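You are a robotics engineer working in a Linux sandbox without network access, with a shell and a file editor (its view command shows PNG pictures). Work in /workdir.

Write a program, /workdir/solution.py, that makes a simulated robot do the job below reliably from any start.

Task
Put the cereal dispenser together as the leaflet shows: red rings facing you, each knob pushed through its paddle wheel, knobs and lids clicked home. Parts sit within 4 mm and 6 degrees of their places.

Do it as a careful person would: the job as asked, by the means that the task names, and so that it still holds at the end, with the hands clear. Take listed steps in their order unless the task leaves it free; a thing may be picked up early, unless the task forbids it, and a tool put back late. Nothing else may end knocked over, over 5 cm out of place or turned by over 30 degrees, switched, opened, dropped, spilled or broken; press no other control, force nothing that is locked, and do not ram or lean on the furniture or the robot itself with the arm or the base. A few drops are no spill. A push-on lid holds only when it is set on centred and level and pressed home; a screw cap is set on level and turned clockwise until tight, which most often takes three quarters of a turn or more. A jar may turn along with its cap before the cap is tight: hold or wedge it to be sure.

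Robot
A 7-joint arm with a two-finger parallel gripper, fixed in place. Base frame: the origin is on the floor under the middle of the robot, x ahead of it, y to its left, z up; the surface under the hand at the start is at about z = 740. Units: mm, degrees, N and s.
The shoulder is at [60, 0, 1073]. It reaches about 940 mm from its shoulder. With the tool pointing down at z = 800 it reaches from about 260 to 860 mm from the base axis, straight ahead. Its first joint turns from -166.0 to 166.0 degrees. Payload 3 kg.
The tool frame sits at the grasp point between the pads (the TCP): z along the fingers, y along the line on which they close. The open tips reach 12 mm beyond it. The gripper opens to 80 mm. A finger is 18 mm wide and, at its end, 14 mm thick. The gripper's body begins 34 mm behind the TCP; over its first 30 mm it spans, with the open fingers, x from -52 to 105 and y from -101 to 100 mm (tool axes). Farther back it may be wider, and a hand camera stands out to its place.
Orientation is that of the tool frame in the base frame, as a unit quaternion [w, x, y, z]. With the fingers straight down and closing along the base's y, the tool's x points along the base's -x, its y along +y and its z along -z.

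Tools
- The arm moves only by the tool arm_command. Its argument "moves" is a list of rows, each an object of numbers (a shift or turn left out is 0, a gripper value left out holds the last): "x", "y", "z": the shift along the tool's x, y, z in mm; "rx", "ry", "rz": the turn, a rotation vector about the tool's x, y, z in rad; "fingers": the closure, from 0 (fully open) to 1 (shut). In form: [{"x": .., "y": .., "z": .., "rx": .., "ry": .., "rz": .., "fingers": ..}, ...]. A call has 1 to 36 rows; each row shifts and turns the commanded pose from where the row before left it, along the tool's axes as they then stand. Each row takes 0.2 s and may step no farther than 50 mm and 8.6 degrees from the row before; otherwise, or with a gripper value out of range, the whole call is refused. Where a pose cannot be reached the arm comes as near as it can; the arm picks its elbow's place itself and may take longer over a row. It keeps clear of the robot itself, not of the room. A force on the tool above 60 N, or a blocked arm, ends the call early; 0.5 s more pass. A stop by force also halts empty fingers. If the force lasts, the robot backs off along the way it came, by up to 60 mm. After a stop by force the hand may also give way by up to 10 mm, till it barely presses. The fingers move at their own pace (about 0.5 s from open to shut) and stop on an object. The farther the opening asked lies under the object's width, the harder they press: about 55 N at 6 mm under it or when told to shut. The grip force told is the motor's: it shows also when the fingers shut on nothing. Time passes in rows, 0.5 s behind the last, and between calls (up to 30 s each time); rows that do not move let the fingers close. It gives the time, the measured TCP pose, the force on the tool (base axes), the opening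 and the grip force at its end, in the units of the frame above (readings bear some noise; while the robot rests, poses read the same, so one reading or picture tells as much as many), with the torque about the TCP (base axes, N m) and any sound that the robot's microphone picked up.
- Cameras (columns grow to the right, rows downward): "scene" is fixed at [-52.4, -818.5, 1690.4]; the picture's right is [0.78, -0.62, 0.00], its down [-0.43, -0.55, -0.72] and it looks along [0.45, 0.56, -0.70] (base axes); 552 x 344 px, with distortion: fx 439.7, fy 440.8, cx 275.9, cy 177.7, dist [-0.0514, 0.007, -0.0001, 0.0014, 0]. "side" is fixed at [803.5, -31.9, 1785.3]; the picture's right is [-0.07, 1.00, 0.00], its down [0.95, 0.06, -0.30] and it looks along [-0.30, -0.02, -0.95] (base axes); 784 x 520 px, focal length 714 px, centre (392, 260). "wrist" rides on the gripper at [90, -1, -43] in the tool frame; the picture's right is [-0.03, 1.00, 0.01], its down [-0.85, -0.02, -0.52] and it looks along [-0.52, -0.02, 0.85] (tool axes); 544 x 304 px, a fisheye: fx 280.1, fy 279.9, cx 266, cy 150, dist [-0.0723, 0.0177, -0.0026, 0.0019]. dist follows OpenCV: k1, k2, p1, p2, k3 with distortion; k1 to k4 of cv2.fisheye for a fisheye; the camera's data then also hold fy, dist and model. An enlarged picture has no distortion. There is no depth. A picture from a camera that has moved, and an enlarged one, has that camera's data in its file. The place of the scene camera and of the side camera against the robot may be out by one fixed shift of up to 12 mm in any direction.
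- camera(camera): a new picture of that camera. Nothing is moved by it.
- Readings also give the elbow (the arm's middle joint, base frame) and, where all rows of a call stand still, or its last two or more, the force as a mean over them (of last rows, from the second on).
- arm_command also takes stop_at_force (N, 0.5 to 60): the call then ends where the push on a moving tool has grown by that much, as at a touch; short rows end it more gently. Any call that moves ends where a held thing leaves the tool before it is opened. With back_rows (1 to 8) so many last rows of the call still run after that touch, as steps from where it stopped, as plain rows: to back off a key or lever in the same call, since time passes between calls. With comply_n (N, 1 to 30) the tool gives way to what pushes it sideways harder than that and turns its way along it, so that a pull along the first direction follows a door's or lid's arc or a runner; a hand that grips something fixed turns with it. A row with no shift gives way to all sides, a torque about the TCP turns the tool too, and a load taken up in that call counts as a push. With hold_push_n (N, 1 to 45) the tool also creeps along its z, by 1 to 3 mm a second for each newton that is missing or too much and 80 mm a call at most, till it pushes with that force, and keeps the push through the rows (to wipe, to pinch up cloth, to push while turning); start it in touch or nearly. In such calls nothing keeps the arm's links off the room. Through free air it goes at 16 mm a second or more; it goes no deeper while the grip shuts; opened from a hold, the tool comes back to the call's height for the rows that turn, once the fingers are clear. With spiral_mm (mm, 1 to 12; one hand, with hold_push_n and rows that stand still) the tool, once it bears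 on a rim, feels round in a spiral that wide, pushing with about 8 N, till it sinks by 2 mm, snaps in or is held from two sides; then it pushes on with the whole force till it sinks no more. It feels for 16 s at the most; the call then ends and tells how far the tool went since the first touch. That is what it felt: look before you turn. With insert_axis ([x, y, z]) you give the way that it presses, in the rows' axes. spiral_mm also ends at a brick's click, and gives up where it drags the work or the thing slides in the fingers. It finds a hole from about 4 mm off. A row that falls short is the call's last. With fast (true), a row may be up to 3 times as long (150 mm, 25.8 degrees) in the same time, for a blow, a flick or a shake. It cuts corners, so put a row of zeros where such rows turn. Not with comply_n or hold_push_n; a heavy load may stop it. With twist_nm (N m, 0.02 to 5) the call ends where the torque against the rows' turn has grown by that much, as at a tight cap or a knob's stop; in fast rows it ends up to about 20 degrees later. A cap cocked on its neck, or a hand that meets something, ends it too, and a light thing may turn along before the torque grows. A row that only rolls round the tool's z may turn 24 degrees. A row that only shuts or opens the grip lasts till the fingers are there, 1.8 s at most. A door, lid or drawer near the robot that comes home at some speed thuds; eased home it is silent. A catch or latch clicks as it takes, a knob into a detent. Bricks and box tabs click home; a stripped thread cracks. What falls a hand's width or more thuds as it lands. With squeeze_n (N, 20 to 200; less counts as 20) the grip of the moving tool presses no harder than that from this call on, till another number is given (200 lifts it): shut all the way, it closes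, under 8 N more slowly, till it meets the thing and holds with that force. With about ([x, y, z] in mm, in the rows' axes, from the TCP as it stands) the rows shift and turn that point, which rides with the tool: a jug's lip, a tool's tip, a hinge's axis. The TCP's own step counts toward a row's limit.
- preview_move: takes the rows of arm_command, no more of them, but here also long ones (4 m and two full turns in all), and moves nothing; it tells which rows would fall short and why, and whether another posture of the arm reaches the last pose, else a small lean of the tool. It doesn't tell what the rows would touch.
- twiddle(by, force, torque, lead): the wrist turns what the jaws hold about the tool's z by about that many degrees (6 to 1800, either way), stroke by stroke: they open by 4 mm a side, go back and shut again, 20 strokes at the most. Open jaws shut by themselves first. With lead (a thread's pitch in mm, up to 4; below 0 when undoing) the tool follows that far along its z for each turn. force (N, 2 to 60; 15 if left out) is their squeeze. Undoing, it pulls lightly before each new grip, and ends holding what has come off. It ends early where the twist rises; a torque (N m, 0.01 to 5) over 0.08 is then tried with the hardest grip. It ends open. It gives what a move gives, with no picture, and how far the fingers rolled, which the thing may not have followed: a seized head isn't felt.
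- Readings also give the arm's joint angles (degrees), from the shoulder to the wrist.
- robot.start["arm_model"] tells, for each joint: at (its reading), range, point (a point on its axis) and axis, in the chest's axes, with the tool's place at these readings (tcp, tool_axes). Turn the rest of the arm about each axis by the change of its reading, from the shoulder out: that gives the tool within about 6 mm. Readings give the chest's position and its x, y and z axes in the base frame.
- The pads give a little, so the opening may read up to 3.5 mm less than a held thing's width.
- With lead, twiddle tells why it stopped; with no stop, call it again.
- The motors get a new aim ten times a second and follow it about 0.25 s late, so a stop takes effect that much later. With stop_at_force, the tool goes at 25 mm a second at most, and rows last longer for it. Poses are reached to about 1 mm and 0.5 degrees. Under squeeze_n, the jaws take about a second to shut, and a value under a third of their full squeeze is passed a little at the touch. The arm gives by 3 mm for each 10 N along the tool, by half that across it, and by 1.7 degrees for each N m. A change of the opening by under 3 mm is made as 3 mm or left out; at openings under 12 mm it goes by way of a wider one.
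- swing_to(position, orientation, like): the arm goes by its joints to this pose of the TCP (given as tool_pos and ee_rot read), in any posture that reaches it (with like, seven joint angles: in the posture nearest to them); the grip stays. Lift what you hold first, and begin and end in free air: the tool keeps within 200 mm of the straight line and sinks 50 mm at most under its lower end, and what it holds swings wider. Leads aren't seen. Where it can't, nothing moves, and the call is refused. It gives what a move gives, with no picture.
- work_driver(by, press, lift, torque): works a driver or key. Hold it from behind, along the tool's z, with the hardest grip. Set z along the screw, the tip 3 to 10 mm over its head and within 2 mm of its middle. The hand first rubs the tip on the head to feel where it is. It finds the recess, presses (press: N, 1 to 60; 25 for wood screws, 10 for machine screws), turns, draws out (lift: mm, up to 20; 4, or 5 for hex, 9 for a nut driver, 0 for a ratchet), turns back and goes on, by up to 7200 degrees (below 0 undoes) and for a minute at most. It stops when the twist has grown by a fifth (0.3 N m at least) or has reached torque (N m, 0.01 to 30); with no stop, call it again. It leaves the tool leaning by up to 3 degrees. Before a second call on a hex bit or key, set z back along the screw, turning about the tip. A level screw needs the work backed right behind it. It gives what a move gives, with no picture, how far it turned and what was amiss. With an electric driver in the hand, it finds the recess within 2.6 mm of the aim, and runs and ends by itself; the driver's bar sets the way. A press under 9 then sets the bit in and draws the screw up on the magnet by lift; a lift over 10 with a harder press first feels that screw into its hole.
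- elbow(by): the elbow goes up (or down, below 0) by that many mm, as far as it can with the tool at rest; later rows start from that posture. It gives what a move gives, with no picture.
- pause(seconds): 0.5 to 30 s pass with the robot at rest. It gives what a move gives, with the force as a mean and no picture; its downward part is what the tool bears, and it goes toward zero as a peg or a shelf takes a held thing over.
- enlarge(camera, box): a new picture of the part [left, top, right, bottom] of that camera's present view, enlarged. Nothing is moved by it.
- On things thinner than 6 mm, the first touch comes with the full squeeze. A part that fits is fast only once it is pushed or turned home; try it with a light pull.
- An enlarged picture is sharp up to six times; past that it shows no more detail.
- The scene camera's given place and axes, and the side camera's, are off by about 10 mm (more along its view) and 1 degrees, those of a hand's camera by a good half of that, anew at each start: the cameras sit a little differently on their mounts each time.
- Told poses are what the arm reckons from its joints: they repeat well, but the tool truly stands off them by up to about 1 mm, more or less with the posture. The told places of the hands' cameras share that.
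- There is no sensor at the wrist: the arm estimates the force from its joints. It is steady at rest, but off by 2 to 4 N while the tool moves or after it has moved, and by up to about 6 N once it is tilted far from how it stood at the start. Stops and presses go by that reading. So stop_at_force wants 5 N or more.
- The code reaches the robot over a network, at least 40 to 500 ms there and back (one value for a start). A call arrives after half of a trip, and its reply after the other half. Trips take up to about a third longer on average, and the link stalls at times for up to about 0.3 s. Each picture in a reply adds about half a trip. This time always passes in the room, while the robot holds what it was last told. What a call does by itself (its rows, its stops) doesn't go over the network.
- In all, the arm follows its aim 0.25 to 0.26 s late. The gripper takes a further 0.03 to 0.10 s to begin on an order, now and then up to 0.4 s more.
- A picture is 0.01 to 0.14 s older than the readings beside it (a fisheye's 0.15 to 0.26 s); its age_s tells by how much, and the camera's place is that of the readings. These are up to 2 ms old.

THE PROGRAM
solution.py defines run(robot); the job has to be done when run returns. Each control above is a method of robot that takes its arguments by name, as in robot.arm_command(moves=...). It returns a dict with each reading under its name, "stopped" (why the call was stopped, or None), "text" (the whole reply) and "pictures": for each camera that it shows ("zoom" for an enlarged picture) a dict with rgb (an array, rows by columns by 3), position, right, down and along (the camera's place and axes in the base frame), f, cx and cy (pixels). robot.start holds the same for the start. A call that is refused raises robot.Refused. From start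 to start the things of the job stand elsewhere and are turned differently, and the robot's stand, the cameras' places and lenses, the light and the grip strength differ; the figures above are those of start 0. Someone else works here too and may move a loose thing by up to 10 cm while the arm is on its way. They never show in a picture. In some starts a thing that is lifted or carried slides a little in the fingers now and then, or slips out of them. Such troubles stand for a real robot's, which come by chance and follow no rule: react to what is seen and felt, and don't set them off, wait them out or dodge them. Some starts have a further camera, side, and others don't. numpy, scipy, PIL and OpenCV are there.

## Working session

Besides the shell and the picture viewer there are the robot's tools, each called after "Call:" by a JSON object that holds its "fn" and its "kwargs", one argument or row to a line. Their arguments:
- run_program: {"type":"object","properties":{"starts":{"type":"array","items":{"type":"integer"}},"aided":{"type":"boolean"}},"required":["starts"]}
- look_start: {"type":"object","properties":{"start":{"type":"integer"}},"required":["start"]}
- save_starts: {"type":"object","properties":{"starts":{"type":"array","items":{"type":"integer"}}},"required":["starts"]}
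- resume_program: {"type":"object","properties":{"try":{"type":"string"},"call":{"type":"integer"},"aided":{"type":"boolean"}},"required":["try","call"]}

Start 0 reads:
time: 0.0
tool_pos: [474.0, 103.1, 1018.1]
ee_rot: [0.001, -0.001, 1.0, 0.0]
contact_force: [0.0, 0.0, 0.0]
torque: [0.0, 0.0, 0.0]
width: 79.9
finger_force: 0.0
joint angles: [13.7, -17.0, 0.3, 145.5, 0.0, 51.5, 13.8]
elbow: [46.9, -3.1, 1399.0]
chest position: [0.1, -0.0, 1073.0]
chest axes: [[1.0, 0.0, 0.0], [0.0, 1.0, 0.0], [0.0, 0.0, 1.0]]
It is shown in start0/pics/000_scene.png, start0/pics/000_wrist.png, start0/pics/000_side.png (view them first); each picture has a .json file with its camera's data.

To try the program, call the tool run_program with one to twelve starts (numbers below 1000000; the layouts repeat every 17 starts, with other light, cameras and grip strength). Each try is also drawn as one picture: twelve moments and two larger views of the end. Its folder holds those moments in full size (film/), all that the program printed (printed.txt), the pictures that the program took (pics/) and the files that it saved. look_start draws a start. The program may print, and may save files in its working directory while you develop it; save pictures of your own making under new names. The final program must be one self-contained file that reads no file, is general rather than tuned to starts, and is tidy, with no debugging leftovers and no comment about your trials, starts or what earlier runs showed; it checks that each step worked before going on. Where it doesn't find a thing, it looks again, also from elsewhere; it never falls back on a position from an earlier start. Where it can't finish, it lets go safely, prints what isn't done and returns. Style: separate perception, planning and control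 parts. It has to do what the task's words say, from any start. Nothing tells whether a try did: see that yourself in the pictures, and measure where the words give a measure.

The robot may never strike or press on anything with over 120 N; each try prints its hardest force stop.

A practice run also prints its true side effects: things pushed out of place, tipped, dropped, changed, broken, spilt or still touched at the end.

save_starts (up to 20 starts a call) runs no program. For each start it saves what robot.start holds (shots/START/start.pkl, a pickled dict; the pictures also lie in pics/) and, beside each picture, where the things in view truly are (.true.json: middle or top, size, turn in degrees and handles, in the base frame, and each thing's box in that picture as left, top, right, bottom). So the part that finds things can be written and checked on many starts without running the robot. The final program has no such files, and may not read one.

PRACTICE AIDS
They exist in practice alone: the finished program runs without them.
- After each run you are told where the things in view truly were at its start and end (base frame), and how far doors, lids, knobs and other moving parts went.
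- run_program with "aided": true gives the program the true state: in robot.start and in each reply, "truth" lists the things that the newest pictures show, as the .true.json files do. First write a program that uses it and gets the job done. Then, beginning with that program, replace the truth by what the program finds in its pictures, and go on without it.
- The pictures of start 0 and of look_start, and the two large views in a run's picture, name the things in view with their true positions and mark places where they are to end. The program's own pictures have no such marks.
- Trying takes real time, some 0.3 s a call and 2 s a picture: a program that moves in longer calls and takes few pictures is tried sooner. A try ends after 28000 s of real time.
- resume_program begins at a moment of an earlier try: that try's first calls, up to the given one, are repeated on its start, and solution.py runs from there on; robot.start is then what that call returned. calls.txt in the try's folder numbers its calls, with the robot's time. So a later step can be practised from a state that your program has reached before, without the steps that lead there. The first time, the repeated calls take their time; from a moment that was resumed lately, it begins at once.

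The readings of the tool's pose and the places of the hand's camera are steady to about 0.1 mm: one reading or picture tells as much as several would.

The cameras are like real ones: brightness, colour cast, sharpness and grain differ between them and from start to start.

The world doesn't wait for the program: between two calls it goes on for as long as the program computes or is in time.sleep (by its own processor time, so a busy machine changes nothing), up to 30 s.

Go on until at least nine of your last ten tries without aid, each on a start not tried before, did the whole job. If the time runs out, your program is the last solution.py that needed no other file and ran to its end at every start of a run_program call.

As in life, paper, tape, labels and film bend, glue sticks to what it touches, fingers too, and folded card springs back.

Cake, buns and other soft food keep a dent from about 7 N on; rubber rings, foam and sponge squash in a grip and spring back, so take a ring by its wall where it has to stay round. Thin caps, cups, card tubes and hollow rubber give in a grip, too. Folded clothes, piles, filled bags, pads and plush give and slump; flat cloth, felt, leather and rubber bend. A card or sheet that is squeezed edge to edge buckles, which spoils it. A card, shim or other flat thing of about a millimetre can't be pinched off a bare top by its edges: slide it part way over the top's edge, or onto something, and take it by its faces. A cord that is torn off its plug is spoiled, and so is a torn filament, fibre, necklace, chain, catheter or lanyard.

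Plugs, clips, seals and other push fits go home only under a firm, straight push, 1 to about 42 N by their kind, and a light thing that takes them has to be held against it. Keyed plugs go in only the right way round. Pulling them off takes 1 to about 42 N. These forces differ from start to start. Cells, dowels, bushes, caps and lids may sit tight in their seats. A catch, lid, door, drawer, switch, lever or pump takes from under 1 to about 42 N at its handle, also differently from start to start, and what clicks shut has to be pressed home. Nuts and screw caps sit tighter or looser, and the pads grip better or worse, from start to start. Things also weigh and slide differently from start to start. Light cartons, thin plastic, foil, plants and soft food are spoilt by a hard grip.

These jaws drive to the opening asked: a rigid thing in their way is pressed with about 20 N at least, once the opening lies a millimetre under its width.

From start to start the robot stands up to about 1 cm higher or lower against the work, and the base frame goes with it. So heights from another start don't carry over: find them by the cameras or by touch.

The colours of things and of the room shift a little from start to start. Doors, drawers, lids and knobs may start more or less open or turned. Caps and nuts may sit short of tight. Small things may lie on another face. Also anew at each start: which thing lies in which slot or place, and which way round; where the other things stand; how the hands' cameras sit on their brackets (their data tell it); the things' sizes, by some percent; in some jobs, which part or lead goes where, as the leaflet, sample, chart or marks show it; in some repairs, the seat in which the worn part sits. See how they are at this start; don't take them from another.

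```bash
cd /workdir; ls -laR . | head -50; for f in start0/pics/*.json; do echo $f; cat $f; echo; done; nproc; free -g; python3 -c "import cv2,scipy,numpy;print(cv2.__version__,scipy.__version__,numpy.__version__)"; pip list 2>/dev/null
```

```text
.:
total 16
drwxr-xr-x  4 agent agent 4096 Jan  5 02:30 .
drwxr-xr-x 22 root  root  4096 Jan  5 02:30 ..
drwxr-xr-x  2 agent agent 4096 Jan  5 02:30 pics
drwxr-xr-x  3 agent agent 4096 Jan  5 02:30 start0

./pics:
total 8
drwxr-xr-x 2 agent agent 4096 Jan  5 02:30 .
drwxr-xr-x 4 agent agent 4096 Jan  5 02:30 ..

./start0:
total 12
drwxr-xr-x 3 agent agent 4096 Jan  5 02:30 .
drwxr-xr-x 4 agent agent 4096 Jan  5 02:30 ..
drwxr-xr-x 2 agent agent 4096 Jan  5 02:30 pics

./start0/pics:
total 1036
drwxr-xr-x 2 agent agent   4096 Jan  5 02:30 .
drwxr-xr-x 3 agent agent   4096 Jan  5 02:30 ..
-rw-r--r-- 1 agent agent    275 Jan  1  1970 000_scene.json
-rw-r--r-- 1 agent agent 262519 Jan  1  1970 000_scene.png
-rw-r--r-- 1 agent agent    195 Jan  1  1970 000_side.json
-rw-r--r-- 1 agent agent 559923 Jan  1  1970 000_side.png
-rw-r--r-- 1 agent agent    275 Jan  1  1970 000_wrist.json
-rw-r--r-- 1 agent agent 209579 Jan  1  1970 000_wrist.png
start0/pics/000_scene.json
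{"position": [-52.4, -818.5, 1690.4], "right": [0.7842, -0.6205, 0.0], "down": [-0.4316, -0.5454, -0.7185], "along": [0.4458, 0.5635, -0.6955], "f": 439.7, "cx": 275.9, "cy": 177.7, "fy": 440.8, "dist": [-0.0514, 0.007, -0.0001, 0.0014, 0], "model": "radial", "age_s": 0.045}
start0/pics/000_side.json
{"position": [803.5, -31.9, 1785.3], "right": [-0.0672, 0.9977, 0.0], "down": [0.952, 0.0641, -0.2993], "along": [-0.2986, -0.0201, -0.9542], "f": 714.3, "cx": 392.0, "cy": 260.0, "age_s": 0.023}
start0/pics/000_wrist.json
{"position": [383.7, 101.2, 1060.7], "right": [0.0267, 0.9996, -0.0064], "down": [0.8523, -0.0194, 0.5227], "along": [0.5224, -0.0194, -0.8525], "f": 280.1, "cx": 266.0, "cy": 150.0, "fy": 279.9, "dist": [-0.0723, 0.0177, -0.0026, 0.0019], "model": "fisheye", "age_s": 0.217}
2
               total        used        free      shared  buff/cache   available
Mem:               3           0           3           0           0           3
Swap:              0           0           0
4.12.0 1.16.1 2.3.5
```

View /workdir/start0/pics/000_scene.png

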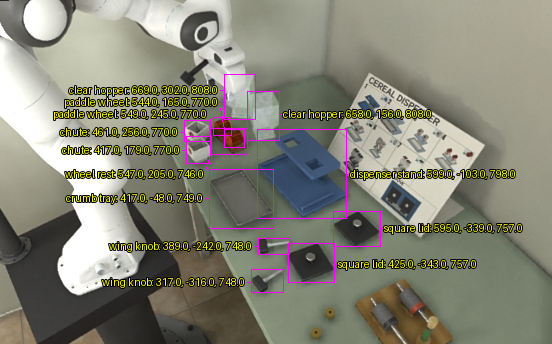

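View /workdir/start0/pics/000_wrist.png

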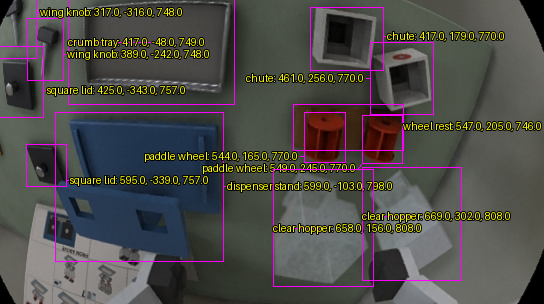

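View /workdir/start0/pics/000_side.png

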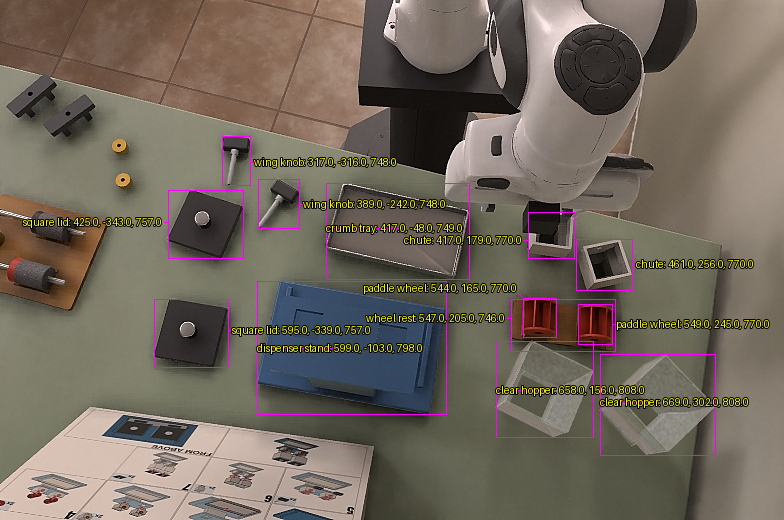

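Call:
{"fn": "save_starts", "kwargs": {
  "starts": [0,1,2,3,4,5,6,7,8,9,10,11,12,13,14,15,16]
}}

```text
shots/0: start.pkl, pics/000_scene.true.json, pics/000_wrist.true.json, pics/000_side.true.json
shots/1: start.pkl, pics/000_scene.true.json, pics/000_wrist.true.json, pics/000_side.true.json
shots/2: start.pkl, pics/000_scene.true.json, pics/000_wrist.true.json, pics/000_side.true.json
shots/3: start.pkl, pics/000_scene.true.json, pics/000_wrist.true.json, pics/000_side.true.json
shots/4: start.pkl, pics/000_scene.true.json, pics/000_wrist.true.json, pics/000_side.true.json
shots/5: start.pkl, pics/000_scene.true.json, pics/000_wrist.true.json, pics/000_side.true.json
shots/6: start.pkl, pics/000_scene.true.json, pics/000_wrist.true.json, pics/000_side.true.json
shots/7: start.pkl, pics/000_scene.true.json, pics/000_wrist.true.json, pics/000_side.true.json
shots/8: start.pkl, pics/000_scene.true.json, pics/000_wrist.true.json, pics/000_side.true.json
shots/9: start.pkl, pics/000_scene.true.json, pics/000_wrist.true.json, pics/000_side.true.json
shots/10: start.pkl, pics/000_scene.true.json, pics/000_wrist.true.json, pics/000_side.true.json
shots/11: start.pkl, pics/000_scene.true.json, pics/000_wrist.true.json, pics/000_side.true.json
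shots/12: start.pkl, pics/000_scene.true.json, pics/000_wrist.true.json, pics/000_side.true.json
shots/13: start.pkl, pics/000_scene.true.json, pics/000_wrist.true.json, pics/000_side.true.json
shots/14: start.pkl, pics/000_scene.true.json, pics/000_wrist.true.json, pics/000_side.true.json
shots/15: start.pkl, pics/000_scene.true.json, pics/000_wrist.true.json, pics/000_side.true.json
shots/16: start.pkl, pics/000_scene.true.json, pics/000_wrist.true.json, pics/000_side.true.json
```

```bash
cd /workdir; ls -R shots/0 pics | head -80; cat shots/0/*side*.true.json shots/0/pics/*side*.true.json; which gcc g++ cc; python3 --version
```

```text
pics:

shots/0:
pics
start.pkl

shots/0/pics:
000_scene.json
000_scene.png
000_scene.true.json
000_side.json
000_side.png
000_side.true.json
000_wrist.json
000_wrist.png
000_wrist.true.json
{"time_s": 0.0, "things": [{"name": "dispenser stand", "centre": [599.0, -103.0, 798.0], "size": [251.0, 156.0, 116.0], "yaw": -96.0, "tilt": 0, "foot_top_z": [740.0, 855.0], "box": [257, 281, 446, 414]}, {"name": "crumb tray", "centre": [417.0, -48.0, 749.0], "size": [201.0, 111.0, 18.0], "yaw": 81.0, "tilt": 0, "foot_top_z": [740.0, 758.0], "box": [326, 183, 469, 279]}, {"name": "chute", "centre": [417.0, 179.0, 770.0], "size": [56.0, 60.0, 56.0], "yaw": -95.0, "tilt": 90, "foot_top_z": [740.0, 800.0], "box": [528, 212, 574, 258]}, {"name": "paddle wheel", "centre": [549.0, 245.0, 770.0], "size": [45.0, 45.0, 46.0], "yaw": 87.0, "tilt": 90, "foot_top_z": [748.0, 792.0], "box": [578, 304, 612, 344]}, {"name": "clear hopper", "centre": [658.0, 156.0, 808.0], "size": [86.0, 86.0, 136.0], "yaw": -23.0, "tilt": 0, "foot_top_z": [740.0, 875.0], "box": [496, 341, 593, 437]}, {"name": "chute", "centre": [461.0, 256.0, 770.0], "size": [56.0, 60.0, 56.0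], "yaw": -74.0, "tilt": 90, "foot_top_z": [740.0, 800.0], "box": [576, 239, 632, 290]}, {"name": "paddle wheel", "centre": [544.0, 165.0, 770.0], "size": [45.0, 45.0, 46.0], "yaw": 87.0, "tilt": 90, "foot_top_z": [748.0, 792.0], "box": [523, 298, 556, 337]}, {"name": "clear hopper", "centre": [669.0, 302.0, 808.0], "size": [86.0, 86.0, 136.0], "yaw": 43.0, "tilt": 0, "foot_top_z": [740.0, 875.0], "box": [600, 354, 715, 455]}, {"name": "wing knob", "centre": [389.0, -242.0, 748.0], "size": [42.0, 16.0, 81.0], "yaw": -118.0, "tilt": 90, "foot_top_z": [740.0, 756.0], "box": [258, 179, 299, 228]}, {"name": "square lid", "centre": [595.0, -339.0, 757.0], "size": [88.0, 88.0, 34.0], "yaw": -96.0, "tilt": 0, "foot_top_z": [740.0, 774.0], "box": [154, 299, 228, 367]}, {"name": "wing knob", "centre": [317.0, -316.0, 748.0], "size": [42.0, 16.0, 81.0], "yaw": -92.0, "tilt": 90, "foot_top_z": [740.0, 756.0], "box": [222, 136, 250, 185]}, {"name": "square lid", "centre": [425.0, -343.0, 757.0], "size": [88.0, 88.0, 34.0], "yaw": -105.0, "tilt": 0, "foot_top_z": [740.0, 774.0], "box": [168, 190, 243, 258]}, {"name": "wheel rest", "centre": [547.0, 205.0, 746.0], "size": [151.0, 60.0, 13.0], "yaw": -93.0, "tilt": 0, "foot_top_z": [740.0, 753.0], "box": [511, 299, 615, 351]}]}Python 3.13.15cat: 'shots/0/*side*.true.json': No such file or directory
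which: no gcc in (/usr/local/sbin:/usr/local/bin:/usr/sbin:/usr/bin:/sbin:/bin)
which: no g++ in (/usr/local/sbin:/usr/local/bin:/usr/sbin:/usr/bin:/sbin:/bin)
which: no cc in (/usr/local/sbin:/usr/local/bin:/usr/sbin:/usr/bin:/sbin:/bin)
```

```bash
cd /workdir; cat > /tmp/a.py <<'E'
import pickle,json,numpy as np
from PIL import Image
s=pickle.load(open('shots/0/start.pkl','rb'))
for k,v in s.items():
    if k!='pictures': print(k,v)
for k,v in s['pictures'].items():
    print(k,{a:(b if a!='rgb' else b.shape) for a,b in v.items()})
for i in range(17):
    seen={}
    for c in ['scene','side','wrist']:
        for t in json.load(open(f'shots/{i}/pics/000_{c}.true.json'))['things']:
            seen[(t['name'],tuple(t['centre']))]=t
    print('---',i)
    for k in sorted(seen): t=seen[k]; print(t['name'],t['centre'],t['size'],t['yaw'],t['tilt'],t['foot_top_z'],{a:b for a,b in t.items() if a not in ('name','centre','size','yaw','tilt','foot_top_z','box')})
for c in ['scene','side','wrist']:
    ims=[Image.open(f'shots/{i}/pics/000_{c}.png') for i in range(17)]
    print(c,[im.size for im in ims])
E
python3 /tmp/a.py
```

```text
stopped None
text time: 0.0
tool_pos: [474.0, 103.1, 1018.1]
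ee_rot: [0.001, -0.001, 1.0, 0.0]
contact_force: [0.0, 0.0, 0.0]
torque: [0.0, 0.0, 0.0]
width: 79.9
finger_force: 0.0
joint angles: [13.7, -17.0, 0.3, 145.5, 0.0, 51.5, 13.8]
elbow: [46.9, -3.1, 1399.0]
chest position: [0.1, -0.0, 1073.0]
chest axes: [[1.0, 0.0, 0.0], [0.0, 1.0, 0.0], [0.0, 0.0, 1.0]]
time 0.0
tool_pos [474.0, 103.1, 1018.1]
ee_rot [0.001, -0.001, 1.0, 0.0]
contact_force [0.0, 0.0, 0.0]
torque [0.0, 0.0, 0.0]
width 79.9
finger_force 0.0
joint angles [13.7, -17.0, 0.3, 145.5, 0.0, 51.5, 13.8]
elbow [46.9, -3.1, 1399.0]
chest position [0.1, -0.0, 1073.0]
chest axes [[1.0, 0.0, 0.0], [0.0, 1.0, 0.0], [0.0, 0.0, 1.0]]
arm_model {'at': [13.69, -16.99, 0.31, 145.48, 0.05, 51.46, 13.83], 'range': [[-164.0, 164.0], [-99.0, 99.0], [-164.0, 164.0], [6.0, 174.0], [-164.0, 164.0], [-33.0, 179.0], [-209.0, 119.0]], 'point': [[60.0, 0.0, 0.0], [60.0, 0.0, 0.0], [-29.7, -21.8, 302.2], [46.9, -2.7, 326.3], [388.4, 82.0, 151.9], [388.4, 82.0, 151.9], [473.9, 103.1, 45.0]], 'axis': [[0.0, 0.0, 1.0], [-0.2366, 0.9716, 0.0], [-0.2838, -0.0691, 0.9564], [-0.2416, 0.9704, -0.0016], [0.7598, 0.1881, -0.6224], [-0.241, 0.9705, -0.0009], [0.001, -0.0007, -1.0]], 'slides': [False, False, False, False, False, False, False], 'tcp': [474.0, 103.1, -55.0], 'tool_axes': [[-1.0, -0.0021, -0.001], [-0.0021, 1.0, -0.0007], [0.001, -0.0007, -1.0]]}
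scene {'position': array([ -52.4, -818.5, 1690.4]), 'right': array([ 0.7842, -0.6205,  0.    ]), 'down': array([-0.4316, -0.5454, -0.7185]), 'along': array([ 0.4458,  0.5635, -0.6955]), 'f': 439.7, 'cx': 275.9, 'cy': 177.7, 'fy': 440.8, 'dist': array([-0.0514,  0.007 , -0.0001,  0.0014,  0.    ]), 'model': 'radial', 'age_s': 0.045, 'rgb': (344, 552, 3)}
wrist {'position': array([ 383.7,  101.2, 1060.7]), 'right': array([ 0.0267,  0.9996, -0.0064]), 'down': array([ 0.8523, -0.0194,  0.5227]), 'along': array([ 0.5224, -0.0194, -0.8525]), 'f': 280.1, 'cx': 266.0, 'cy': 150.0, 'fy': 279.9, 'dist': array([-0.0723,  0.0177, -0.0026,  0.0019]), 'model': 'fisheye', 'age_s': 0.217, 'rgb': (304, 544, 3)}
side {'position': array([ 803.5,  -31.9, 1785.3]), 'right': array([-0.0672,  0.9977,  0.    ]), 'down': array([ 0.952 ,  0.0641, -0.2993]), 'along': array([-0.2986, -0.0201, -0.9542]), 'f': 714.3, 'cx': 392.0, 'cy': 260.0, 'age_s': 0.023, 'rgb': (520, 784, 3)}
--- 0
chute [417.0, 179.0, 770.0] [56.0, 60.0, 56.0] -95.0 90 [740.0, 800.0] {}
chute [461.0, 256.0, 770.0] [56.0, 60.0, 56.0] -74.0 90 [740.0, 800.0] {}
clear hopper [658.0, 156.0, 808.0] [86.0, 86.0, 136.0] -23.0 0 [740.0, 875.0] {}
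clear hopper [669.0, 302.0, 808.0] [86.0, 86.0, 136.0] 43.0 0 [740.0, 875.0] {}
crumb tray [417.0, -48.0, 749.0] [201.0, 111.0, 18.0] 81.0 0 [740.0, 758.0] {}
dispenser stand [599.0, -103.0, 798.0] [251.0, 156.0, 116.0] -96.0 0 [740.0, 855.0] {}
paddle wheel [544.0, 165.0, 770.0] [45.0, 45.0, 46.0] 87.0 90 [748.0, 792.0] {}
paddle wheel [549.0, 245.0, 770.0] [45.0, 45.0, 46.0] 87.0 90 [748.0, 792.0] {}
square lid [425.0, -343.0, 757.0] [88.0, 88.0, 34.0] -105.0 0 [740.0, 774.0] {}
square lid [595.0, -339.0, 757.0] [88.0, 88.0, 34.0] -96.0 0 [740.0, 774.0] {}
wheel rest [547.0, 205.0, 746.0] [151.0, 60.0, 13.0] -93.0 0 [740.0, 753.0] {}
wing knob [317.0, -316.0, 748.0] [42.0, 16.0, 81.0] -92.0 90 [740.0, 756.0] {}
wing knob [389.0, -242.0, 748.0] [42.0, 16.0, 81.0] -118.0 90 [740.0, 756.0] {}
--- 1
chute [463.0, 412.0, 773.0] [52.0, 56.0, 52.0] -105.0 90 [745.0, 801.0] {}
chute [515.0, 244.0, 773.0] [52.0, 56.0, 52.0] -113.0 90 [745.0, 801.0] {}
clear hopper [682.0, 434.0, 808.0] [81.0, 81.0, 126.0] 83.0 0 [745.0, 871.0] {}
clear hopper [896.0, 205.0, 808.0] [81.0, 81.0, 126.0] -143.0 0 [745.0, 871.0] {}
crumb tray [506.0, 79.0, 753.0] [187.0, 103.0, 17.0] -94.0 0 [745.0, 762.0] {}
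dispenser stand [699.0, 112.0, 799.0] [234.0, 145.0, 108.0] -76.0 0 [745.0, 852.0] {}
paddle wheel [545.0, 318.0, 773.0] [42.0, 42.0, 43.0] 86.0 90 [752.0, 794.0] {}
paddle wheel [549.0, 393.0, 773.0] [42.0, 42.0, 43.0] 86.0 90 [752.0, 794.0] {}
square lid [577.0, -239.0, 761.0] [82.0, 82.0, 32.0] -171.0 0 [745.0, 777.0] {}
square lid [689.0, -116.0, 761.0] [82.0, 82.0, 32.0] 150.0 0 [745.0, 777.0] {}
wheel rest [547.0, 355.0, 751.0] [141.0, 56.0, 12.0] -94.0 0 [745.0, 757.0] {}
wing knob [448.0, -68.0, 752.0] [39.0, 15.0, 75.0] -92.0 90 [745.0, 760.0] {}
wing knob [512.0, -130.0, 752.0] [39.0, 15.0, 75.0] -99.0 90 [745.0, 760.0] {}
--- 2
chute [272.0, 537.0, 768.0] [60.0, 64.0, 60.0] -119.0 90 [736.0, 800.0] {}
chute [314.0, 401.0, 768.0] [60.0, 64.0, 60.0] -46.0 90 [736.0, 800.0] {}
clear hopper [528.0, 498.0, 808.0] [92.0, 92.0, 145.0] -2.0 0 [736.0, 881.0] {}
clear hopper [555.0, 626.0, 808.0] [92.0, 92.0, 145.0] 8.0 0 [736.0, 881.0] {}
crumb tray [356.0, 185.0, 746.0] [214.0, 118.0, 19.0] -75.0 0 [736.0, 755.0] {}
dispenser stand [522.0, 242.0, 798.0] [268.0, 166.0, 123.0] -83.0 0 [736.0, 859.0] {}
paddle wheel [410.0, 512.0, 768.0] [48.0, 47.0, 49.0] 104.0 90 [744.0, 792.0] {}
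paddle wheel [430.0, 429.0, 768.0] [48.0, 47.0, 49.0] 104.0 90 [744.0, 792.0] {}
square lid [524.0, -145.0, 754.0] [94.0, 94.0, 36.0] -113.0 0 [736.0, 772.0] {}
square lid [569.0, 31.0, 754.0] [94.0, 94.0, 36.0] -91.0 0 [736.0, 772.0] {}
wheel rest [420.0, 471.0, 743.0] [161.0, 64.0, 14.0] -76.0 0 [736.0, 750.0] {}
wing knob [409.0, -62.0, 744.0] [45.0, 17.0, 86.0] -85.0 90 [736.0, 753.0] {}
wing knob [412.0, 38.0, 744.0] [45.0, 17.0, 86.0] -35.0 90 [736.0, 753.0] {}
--- 3
chute [508.0, 280.0, 773.0] [57.0, 61.0, 57.0] -85.0 90 [742.0, 803.0] {}
chute [587.0, 455.0, 773.0] [57.0, 61.0, 57.0] -113.0 90 [742.0, 803.0] {}
clear hopper [754.0, 470.0, 810.0] [87.0, 87.0, 136.0] 110.0 0 [742.0, 879.0] {}
clear hopper [884.0, 381.0, 810.0] [87.0, 87.0, 136.0] 92.0 0 [742.0, 879.0] {}
crumb tray [574.0, 90.0, 751.0] [202.0, 111.0, 18.0] -83.0 0 [742.0, 760.0] {}
dispenser stand [745.0, -10.0, 800.0] [252.0, 157.0, 116.0] 76.0 0 [742.0, 858.0] {}
paddle wheel [680.0, 363.0, 773.0] [45.0, 45.0, 46.0] 103.0 90 [750.0, 795.0] {}
paddle wheel [698.0, 285.0, 773.0] [45.0, 45.0, 46.0] 103.0 90 [750.0, 795.0] {}
square lid [448.0, -233.0, 759.0] [89.0, 89.0, 34.0] 172.0 0 [742.0, 777.0] {}
square lid [718.0, -282.0, 759.0] [89.0, 89.0, 34.0] 37.0 0 [742.0, 777.0] {}
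wheel rest [689.0, 324.0, 749.0] [151.0, 61.0, 13.0] -77.0 0 [742.0, 756.0] {}
wing knob [540.0, -87.0, 750.0] [42.0, 16.0, 81.0] -105.0 90 [742.0, 758.0] {}
wing knob [554.0, -171.0, 750.0] [42.0, 16.0, 81.0] -109.0 90 [742.0, 758.0] {}
--- 4
chute [426.0, 266.0, 778.0] [55.0, 59.0, 55.0] -79.0 90 [748.0, 807.0] {}
chute [560.0, 453.0, 778.0] [55.0, 59.0, 55.0] -36.0 90 [748.0, 807.0] {}
clear hopper [697.0, 453.0, 814.0] [84.0, 84.0, 132.0] -154.0 0 [748.0, 880.0] {}
clear hopper [834.0, 345.0, 814.0] [84.0, 84.0, 132.0] 40.0 0 [748.0, 880.0] {}
crumb tray [513.0, 31.0, 757.0] [196.0, 108.0, 18.0] -62.0 0 [748.0, 766.0] {}
dispenser stand [694.0, 72.0, 804.0] [245.0, 152.0, 113.0] -75.0 0 [748.0, 861.0] {}
paddle wheel [561.0, 267.0, 778.0] [44.0, 43.0, 45.0] 82.0 90 [756.0, 799.0] {}
paddle wheel [567.0, 344.0, 778.0] [44.0, 43.0, 45.0] 82.0 90 [756.0, 799.0] {}
square lid [602.0, -171.0, 765.0] [86.0, 86.0, 33.0] -105.0 0 [748.0, 781.0] {}
square lid [759.0, -235.0, 765.0] [86.0, 86.0, 33.0] -62.0 0 [748.0, 781.0] {}
thumb nut [532.0, -409.0, 757.0] [23.0, 23.0, 18.0] -89.0 0 [748.0, 766.0] {}
thumb nut [598.0, -368.0, 757.0] [23.0, 23.0, 18.0] -106.0 0 [748.0, 766.0] {}
wing knob [489.0, -129.0, 756.0] [41.0, 16.0, 79.0] -72.0 90 [748.0, 764.0] {}
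wing knob [545.0, -262.0, 756.0] [41.0, 16.0, 79.0] -95.0 90 [748.0, 764.0] {}
--- 5
chute [274.0, 451.0, 769.0] [59.0, 63.0, 59.0] -58.0 90 [738.0, 801.0] {}
chute [304.0, 290.0, 769.0] [59.0, 63.0, 59.0] -50.0 90 [738.0, 801.0] {}
clear hopper [525.0, 412.0, 809.0] [90.0, 90.0, 142.0] -94.0 0 [738.0, 880.0] {}
clear hopper [648.0, 411.0, 809.0] [90.0, 90.0, 142.0] 4.0 0 [738.0, 880.0] {}
crumb tray [369.0, 113.0, 747.0] [210.0, 116.0, 19.0] -76.0 0 [738.0, 757.0] {}
dispenser stand [624.0, 184.0, 798.0] [263.0, 163.0, 121.0] -90.0 0 [738.0, 859.0] {}
leaflet [875.0, 11.0, 870.0] [418.0, 192.0, 264.0] -80.0 0 [738.0, 1002.0] {}
paddle wheel [395.0, 366.0, 769.0] [47.0, 47.0, 48.0] 81.0 90 [746.0, 793.0] {}
paddle wheel [408.0, 449.0, 769.0] [47.0, 47.0, 48.0] 81.0 90 [746.0, 793.0] {}
square lid [623.0, -204.0, 756.0] [92.0, 92.0, 36.0] -174.0 0 [738.0, 773.0] {}
square lid [662.0, -55.0, 756.0] [92.0, 92.0, 36.0] -162.0 0 [738.0, 773.0] {}
thumb nut [483.0, -302.0, 747.0] [24.0, 24.0, 19.0] -95.0 0 [738.0, 756.0] {}
wing knob [374.0, -68.0, 746.0] [44.0, 17.0, 85.0] -106.0 90 [738.0, 755.0] {}
wing knob [468.0, -211.0, 746.0] [44.0, 17.0, 85.0] -79.0 90 [738.0, 755.0] {}
--- 6
chute [484.0, 317.0, 763.0] [52.0, 56.0, 52.0] -91.0 90 [735.0, 791.0] {}
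chute [498.0, 170.0, 763.0] [52.0, 56.0, 52.0] -74.0 90 [735.0, 791.0] {}
clear hopper [698.0, 351.0, 798.0] [81.0, 81.0, 127.0] 102.0 0 [734.0, 861.0] {}
clear hopper [866.0, 278.0, 798.0] [81.0, 81.0, 127.0] -139.0 0 [734.0, 861.0] {}
crumb tray [521.0, 13.0, 743.0] [187.0, 103.0, 17.0] -72.0 0 [735.0, 751.0] {}
dispenser stand [701.0, -6.0, 788.0] [234.0, 145.0, 108.0] -99.0 0 [735.0, 842.0] {}
paddle wheel [600.0, 409.0, 763.0] [42.0, 42.0, 43.0] 102.0 90 [742.0, 784.0] {}
paddle wheel [609.0, 334.0, 763.0] [42.0, 42.0, 43.0] 99.0 90 [742.0, 784.0] {}
square lid [592.0, -194.0, 750.0] [82.0, 82.0, 32.0] 167.0 0 [734.0, 766.0] {}
square lid [702.0, -242.0, 750.0] [82.0, 82.0, 32.0] 125.0 0 [734.0, 766.0] {}
wheel rest [608.0, 372.0, 741.0] [141.0, 56.0, 12.0] -78.0 0 [734.0, 747.0] {}
wing knob [459.0, -241.0, 742.0] [39.0, 15.0, 75.0] -67.0 90 [734.0, 749.0] {}
wing knob [466.0, -126.0, 742.0] [39.0, 15.0, 75.0] -79.0 90 [734.0, 749.0] {}
--- 7
chute [546.0, 341.0, 775.0] [60.0, 64.0, 60.0] -88.0 90 [743.0, 807.0] {}
chute [584.0, 488.0, 775.0] [60.0, 64.0, 60.0] -96.0 90 [743.0, 807.0] {}
clear hopper [798.0, 494.0, 815.0] [91.0, 91.0, 143.0] 159.0 0 [743.0, 887.0] {}
clear hopper [894.0, 298.0, 815.0] [91.0, 91.0, 143.0] 8.0 0 [743.0, 887.0] {}
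crumb tray [542.0, 179.0, 753.0] [213.0, 117.0, 19.0] -98.0 0 [743.0, 762.0] {}
dispenser stand [736.0, 99.0, 804.0] [266.0, 165.0, 122.0] -107.0 0 [743.0, 865.0] {}
paddle wheel [681.0, 310.0, 775.0] [48.0, 47.0, 49.0] 58.0 90 [752.0, 799.0] {}
paddle wheel [727.0, 382.0, 775.0] [48.0, 47.0, 49.0] 58.0 90 [752.0, 799.0] {}
square lid [634.0, -158.0, 761.0] [94.0, 94.0, 36.0] -89.0 0 [743.0, 779.0] {}
square lid [757.0, -226.0, 761.0] [94.0, 94.0, 36.0] 165.0 0 [743.0, 779.0] {}
wing knob [501.0, -131.0, 752.0] [45.0, 17.0, 86.0] -97.0 90 [743.0, 760.0] {}
wing knob [517.0, -5.0, 752.0] [45.0, 17.0, 86.0] -117.0 90 [743.0, 760.0] {}
--- 8
chute [273.0, 449.0, 764.0] [60.0, 64.0, 60.0] -77.0 90 [732.0, 796.0] {}
chute [336.0, 637.0, 764.0] [60.0, 64.0, 60.0] -81.0 90 [732.0, 796.0] {}
clear hopper [526.0, 621.0, 804.0] [92.0, 92.0, 144.0] -4.0 0 [732.0, 876.0] {}
clear hopper [759.0, 535.0, 804.0] [92.0, 92.0, 144.0] -175.0 0 [732.0, 876.0] {}
crumb tray [381.0, 252.0, 741.0] [213.0, 117.0, 19.0] -86.0 0 [732.0, 751.0] {}
dispenser stand [564.0, 233.0, 793.0] [267.0, 165.0, 123.0] -81.0 0 [732.0, 855.0] {}
flaker brush [682.0, -280.0, 792.0] [18.0, 18.0, 105.0] -77.0 0 [739.0, 844.0] {}
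long roller [631.0, -227.0, 758.0] [38.0, 38.0, 153.0] 98.0 90 [739.0, 777.0] {}
paddle wheel [395.0, 522.0, 764.0] [48.0, 47.0, 49.0] 97.0 90 [740.0, 788.0] {}
paddle wheel [405.0, 437.0, 764.0] [48.0, 47.0, 49.0] 97.0 90 [740.0, 788.0] {}
short roller [703.0, -202.0, 758.0] [38.0, 38.0, 131.0] -75.0 90 [739.0, 777.0] {}
square lid [532.0, -50.0, 750.0] [94.0, 94.0, 36.0] -133.0 0 [732.0, 768.0] {}
square lid [670.0, 3.0, 750.0] [94.0, 94.0, 36.0] 98.0 0 [732.0, 768.0] {}
thumb nut [429.0, -189.0, 741.0] [25.0, 25.0, 19.0] -23.0 0 [732.0, 751.0] {}
wing knob [403.0, 80.0, 740.0] [45.0, 17.0, 86.0] -41.0 90 [732.0, 749.0] {}
wing knob [477.0, 11.0, 740.0] [45.0, 17.0, 86.0] -63.0 90 [732.0, 749.0] {}
--- 9
chute [322.0, 428.0, 777.0] [52.0, 56.0, 52.0] -83.0 90 [749.0, 806.0] {}
chute [339.0, 262.0, 777.0] [52.0, 56.0, 52.0] -64.0 90 [749.0, 806.0] {}
clear hopper [552.0, 431.0, 813.0] [80.0, 80.0, 126.0] 84.0 0 [749.0, 876.0] {}
clear hopper [623.0, 310.0, 813.0] [80.0, 80.0, 126.0] 162.0 0 [749.0, 876.0] {}
crumb tray [375.0, 49.0, 758.0] [187.0, 103.0, 17.0] -78.0 0 [749.0, 766.0] {}
dispenser stand [550.0, 95.0, 803.0] [234.0, 145.0, 108.0] -78.0 0 [749.0, 857.0] {}
paddle wheel [433.0, 368.0, 778.0] [42.0, 41.0, 43.0] 101.0 90 [757.0, 798.0] {}
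paddle wheel [447.0, 295.0, 778.0] [42.0, 41.0, 43.0] 101.0 90 [757.0, 798.0] {}
square lid [442.0, -251.0, 765.0] [82.0, 82.0, 32.0] 54.0 0 [749.0, 781.0] {}
square lid [551.0, -104.0, 765.0] [82.0, 82.0, 32.0] -21.0 0 [749.0, 781.0] {}
wheel rest [440.0, 331.0, 756.0] [140.0, 56.0, 12.0] -79.0 0 [749.0, 762.0] {}
wing knob [373.0, -164.0, 757.0] [39.0, 15.0, 75.0] -82.0 90 [749.0, 764.0] {}
wing knob [414.0, -93.0, 757.0] [39.0, 15.0, 75.0] -87.0 90 [749.0, 764.0] {}
--- 10
axle keeper [521.0, -335.0, 760.0] [24.0, 82.0, 33.0] -32.0 0 [743.0, 777.0] {}
chute [364.0, 477.0, 774.0] [58.0, 62.0, 58.0] -76.0 90 [743.0, 805.0] {}
chute [497.0, 478.0, 774.0] [58.0, 62.0, 58.0] -92.0 90 [743.0, 805.0] {}
clear hopper [436.0, 633.0, 813.0] [89.0, 89.0, 139.0] -60.0 0 [743.0, 883.0] {}
clear hopper [737.0, 494.0, 813.0] [89.0, 89.0, 139.0] 84.0 0 [743.0, 883.0] {}
crumb tray [440.0, 263.0, 753.0] [207.0, 114.0, 19.0] -64.0 0 [743.0, 762.0] {}
dispenser stand [672.0, 229.0, 803.0] [258.0, 160.0, 119.0] -121.0 0 [743.0, 862.0] {}
long roller [708.0, -249.0, 771.0] [39.0, 39.0, 158.0] 88.0 90 [752.0, 791.0] {}
paddle wheel [565.0, 563.0, 774.0] [46.0, 46.0, 48.0] 136.0 90 [752.0, 797.0] {}
paddle wheel [624.0, 505.0, 774.0] [46.0, 46.0, 48.0] -44.0 90 [752.0, 797.0] {}
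square lid [509.0, -116.0, 761.0] [91.0, 91.0, 35.0] 160.0 0 [743.0, 778.0] {}
square lid [746.0, -14.0, 761.0] [91.0, 91.0, 35.0] -18.0 0 [743.0, 778.0] {}
thumb nut [555.0, -227.0, 752.0] [22.0, 22.0, 17.0] -96.0 0 [743.0, 761.0] {}
thumb nut [624.0, -244.0, 752.0] [22.0, 22.0, 17.0] -66.0 0 [743.0, 761.0] {}
wing knob [479.0, 70.0, 752.0] [43.0, 17.0, 83.0] -94.0 90 [743.0, 760.0] {}
wing knob [582.0, -26.0, 752.0] [43.0, 17.0, 83.0] -100.0 90 [743.0, 760.0] {}
--- 11
chute [443.0, 167.0, 763.0] [57.0, 61.0, 57.0] -98.0 90 [733.0, 793.0] {}
chute [504.0, 295.0, 763.0] [57.0, 61.0, 57.0] -111.0 90 [733.0, 793.0] {}
clear hopper [713.0, 281.0, 801.0] [87.0, 87.0, 136.0] -100.0 0 [733.0, 869.0] {}
clear hopper [777.0, 115.0, 801.0] [87.0, 87.0, 136.0] 108.0 0 [733.0, 869.0] {}
crumb tray [463.0, -18.0, 742.0] [202.0, 111.0, 18.0] -104.0 0 [733.0, 751.0] {}
dispenser stand [654.0, -87.0, 791.0] [252.0, 156.0, 116.0] -86.0 0 [733.0, 849.0] {}
paddle wheel [568.0, 187.0, 763.0] [45.0, 45.0, 46.0] 66.0 90 [741.0, 786.0] {}
paddle wheel [601.0, 260.0, 763.0] [45.0, 45.0, 46.0] 66.0 90 [741.0, 786.0] {}
square lid [468.0, -388.0, 750.0] [89.0, 89.0, 34.0] 155.0 0 [733.0, 767.0] {}
square lid [626.0, -339.0, 750.0] [89.0, 89.0, 34.0] 95.0 0 [733.0, 767.0] {}
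wing knob [410.0, -167.0, 741.0] [42.0, 16.0, 81.0] -64.0 90 [733.0, 749.0] {}
wing knob [494.0, -295.0, 741.0] [42.0, 16.0, 81.0] -96.0 90 [733.0, 749.0] {}
--- 12
chute [387.0, 397.0, 779.0] [54.0, 58.0, 54.0] -97.0 90 [750.0, 808.0] {}
chute [409.0, 233.0, 779.0] [54.0, 58.0, 54.0] -78.0 90 [750.0, 808.0] {}
clear hopper [694.0, 367.0, 815.0] [84.0, 84.0, 131.0] 156.0 0 [750.0, 881.0] {}
clear hopper [780.0, 223.0, 815.0] [84.0, 84.0, 131.0] 30.0 0 [750.0, 881.0] {}
crumb tray [488.0, 37.0, 759.0] [194.0, 107.0, 17.0] -77.0 0 [750.0, 767.0] {}
dispenser stand [665.0, 16.0, 806.0] [243.0, 151.0, 112.0] -83.0 0 [750.0, 861.0] {}
paddle wheel [515.0, 282.0, 779.0] [44.0, 43.0, 45.0] 90.0 90 [758.0, 801.0] {}
paddle wheel [515.0, 360.0, 779.0] [44.0, 43.0, 45.0] -87.0 90 [758.0, 801.0] {}
square lid [422.0, -346.0, 766.0] [85.0, 85.0, 33.0] 171.0 0 [750.0, 783.0] {}
square lid [614.0, -189.0, 766.0] [85.0, 85.0, 33.0] 47.0 0 [750.0, 783.0] {}
wing knob [428.0, -233.0, 758.0] [41.0, 16.0, 78.0] -102.0 90 [750.0, 765.0] {}
wing knob [446.0, -145.0, 758.0] [41.0, 16.0, 78.0] -89.0 90 [750.0, 765.0] {}
--- 13
chute [381.0, 323.0, 768.0] [57.0, 61.0, 57.0] -76.0 90 [737.0, 798.0] {}
chute [429.0, 454.0, 768.0] [57.0, 61.0, 57.0] -70.0 90 [737.0, 798.0] {}
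clear hopper [695.0, 354.0, 806.0] [87.0, 87.0, 137.0] -107.0 0 [737.0, 874.0] {}
clear hopper [695.0, 492.0, 806.0] [87.0, 87.0, 137.0] -22.0 0 [737.0, 874.0] {}
crumb tray [415.0, 160.0, 746.0] [203.0, 111.0, 18.0] -106.0 0 [737.0, 756.0] {}
dispenser stand [594.0, 79.0, 796.0] [253.0, 157.0, 116.0] -95.0 0 [737.0, 854.0] {}
paddle wheel [505.0, 342.0, 768.0] [46.0, 45.0, 47.0] 59.0 90 [745.0, 790.0] {}
paddle wheel [546.0, 411.0, 768.0] [46.0, 45.0, 47.0] 59.0 90 [745.0, 790.0] {}
square lid [420.0, -243.0, 755.0] [89.0, 89.0, 34.0] 22.0 0 [737.0, 772.0] {}
square lid [616.0, -175.0, 755.0] [89.0, 89.0, 34.0] -155.0 0 [737.0, 772.0] {}
wheel rest [526.0, 376.0, 744.0] [152.0, 61.0, 13.0] -121.0 0 [737.0, 751.0] {}
wing knob [405.0, -146.0, 745.0] [43.0, 16.0, 82.0] -82.0 90 [737.0, 754.0] {}
wing knob [428.0, -49.0, 745.0] [43.0, 16.0, 82.0] -55.0 90 [737.0, 754.0] {}
--- 14
axle keeper [602.0, -447.0, 753.0] [23.0, 79.0, 32.0] -58.0 0 [737.0, 770.0] {}
chute [446.0, 381.0, 766.0] [53.0, 57.0, 53.0] -128.0 90 [737.0, 795.0] {}
chute [468.0, 296.0, 766.0] [53.0, 57.0, 53.0] -93.0 90 [737.0, 795.0] {}
clear hopper [749.0, 452.0, 802.0] [82.0, 82.0, 129.0] 29.0 0 [737.0, 866.0] {}
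clear hopper [765.0, 296.0, 802.0] [82.0, 82.0, 129.0] -28.0 0 [737.0, 866.0] {}
crumb tray [591.0, 107.0, 746.0] [191.0, 105.0, 17.0] -70.0 0 [737.0, 755.0] {}
dispenser stand [779.0, 70.0, 792.0] [239.0, 148.0, 110.0] 107.0 0 [737.0, 847.0] {}
paddle wheel [568.0, 300.0, 766.0] [43.0, 42.0, 44.0] -97.0 90 [745.0, 787.0] {}
paddle wheel [576.0, 376.0, 766.0] [43.0, 42.0, 44.0] 84.0 90 [745.0, 787.0] {}
square lid [699.0, -138.0, 754.0] [84.0, 84.0, 32.0] -68.0 0 [737.0, 770.0] {}
square lid [825.0, -150.0, 754.0] [84.0, 84.0, 32.0] -71.0 0 [737.0, 770.0] {}
thumb nut [580.0, -373.0, 746.0] [23.0, 23.0, 18.0] -39.0 0 [737.0, 755.0] {}
thumb nut [644.0, -372.0, 746.0] [23.0, 23.0, 18.0] -95.0 0 [737.0, 755.0] {}
wing knob [569.0, -49.0, 745.0] [40.0, 15.0, 77.0] -90.0 90 [737.0, 753.0] {}
wing knob [588.0, -152.0, 745.0] [40.0, 15.0, 77.0] -78.0 90 [737.0, 753.0] {}
--- 15
chute [343.0, 496.0, 778.0] [52.0, 56.0, 52.0] -54.0 90 [750.0, 806.0] {}
chute [352.0, 370.0, 778.0] [52.0, 56.0, 52.0] -66.0 90 [750.0, 806.0] {}
clear hopper [501.0, 535.0, 812.0] [80.0, 80.0, 126.0] 89.0 0 [750.0, 875.0] {}
clear hopper [559.0, 398.0, 812.0] [80.0, 80.0, 126.0] -69.0 0 [750.0, 875.0] {}
crumb tray [364.0, 135.0, 758.0] [186.0, 102.0, 17.0] -85.0 0 [750.0, 766.0] {}
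dispenser stand [521.0, 123.0, 803.0] [233.0, 144.0, 107.0] 99.0 0 [750.0, 857.0] {}
leaflet [799.0, -68.0, 891.0] [448.0, 205.0, 283.0] -88.0 0 [750.0, 1033.0] {}
long roller [527.0, -362.0, 775.0] [36.0, 36.0, 144.0] 125.0 90 [758.0, 793.0] {}
paddle wheel [437.0, 341.0, 778.0] [42.0, 41.0, 43.0] 75.0 90 [757.0, 798.0] {}
paddle wheel [452.0, 414.0, 778.0] [42.0, 41.0, 43.0] -101.0 90 [757.0, 798.0] {}
square lid [387.0, -227.0, 765.0] [82.0, 82.0, 32.0] -130.0 0 [750.0, 781.0] {}
square lid [545.0, -144.0, 765.0] [82.0, 82.0, 32.0] -49.0 0 [750.0, 781.0] {}
thumb nut [390.0, -356.0, 758.0] [22.0, 22.0, 17.0] -55.0 0 [750.0, 767.0] {}
thumb nut [438.0, -318.0, 758.0] [22.0, 22.0, 17.0] -45.0 0 [750.0, 767.0] {}
wing knob [340.0, -6.0, 757.0] [39.0, 15.0, 75.0] -71.0 90 [750.0, 765.0] {}
wing knob [393.0, -105.0, 757.0] [39.0, 15.0, 75.0] -108.0 90 [750.0, 765.0] {}
--- 16
axle keeper [353.0, -632.0, 759.0] [21.0, 71.0, 37.0] -130.0 0 [740.0, 777.0] {}
chute [359.0, 114.0, 773.0] [61.0, 65.0, 61.0] -103.0 90 [740.0, 805.0] {}
chute [380.0, 244.0, 773.0] [61.0, 65.0, 61.0] -91.0 90 [740.0, 805.0] {}
clear hopper [655.0, 153.0, 813.0] [93.0, 93.0, 146.0] -97.0 0 [740.0, 886.0] {}
clear hopper [704.0, 285.0, 813.0] [93.0, 93.0, 146.0] -23.0 0 [740.0, 886.0] {}
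crumb tray [391.0, -66.0, 750.0] [216.0, 119.0, 19.0] -91.0 0 [740.0, 760.0] {}
dispenser stand [563.0, -120.0, 802.0] [270.0, 168.0, 124.0] -98.0 0 [740.0, 864.0] {}
long roller [470.0, -597.0, 768.0] [40.0, 40.0, 161.0] 82.0 90 [749.0, 788.0] {}
paddle wheel [469.0, 147.0, 773.0] [49.0, 48.0, 50.0] -124.0 90 [749.0, 797.0] {}
paddle wheel [520.0, 216.0, 773.0] [49.0, 48.0, 50.0] -125.0 90 [749.0, 797.0] {}
square lid [359.0, -406.0, 758.0] [95.0, 95.0, 37.0] -94.0 0 [740.0, 777.0] {}
square lid [563.0, -384.0, 758.0] [95.0, 95.0, 37.0] 170.0 0 [740.0, 777.0] {}
thumb nut [320.0, -516.0, 749.0] [24.0, 24.0, 19.0] -56.0 0 [740.0, 759.0] {}
thumb nut [396.0, -518.0, 749.0] [24.0, 24.0, 19.0] -121.0 0 [740.0, 759.0] {}
wing knob [368.0, -232.0, 749.0] [45.0, 17.0, 87.0] -102.0 90 [740.0, 757.0] {}
wing knob [406.0, -310.0, 749.0] [45.0, 17.0, 87.0] -90.0 90 [740.0, 757.0] {}
scene [(552, 344), (552, 344), (552, 344), (552, 344), (552, 344), (552, 344), (552, 344), (552, 344), (552, 344), (552, 344), (552, 344), (552, 344), (552, 344), (552, 344), (552, 344), (552, 344), (552, 344)]
side [(784, 520), (784, 520), (784, 520), (784, 520), (784, 520), (784, 520), (784, 520), (784, 520), (784, 520), (784, 520), (784, 520), (784, 520), (784, 520), (784, 520), (784, 520), (784, 520), (784, 520)]
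wrist [(544, 304), (544, 304), (544, 304), (544, 304), (544, 304), (544, 304), (544, 304), (544, 304), (544, 304), (544, 304), (544, 304), (544, 304), (544, 304), (544, 304), (544, 304), (544, 304), (544, 304)]
```

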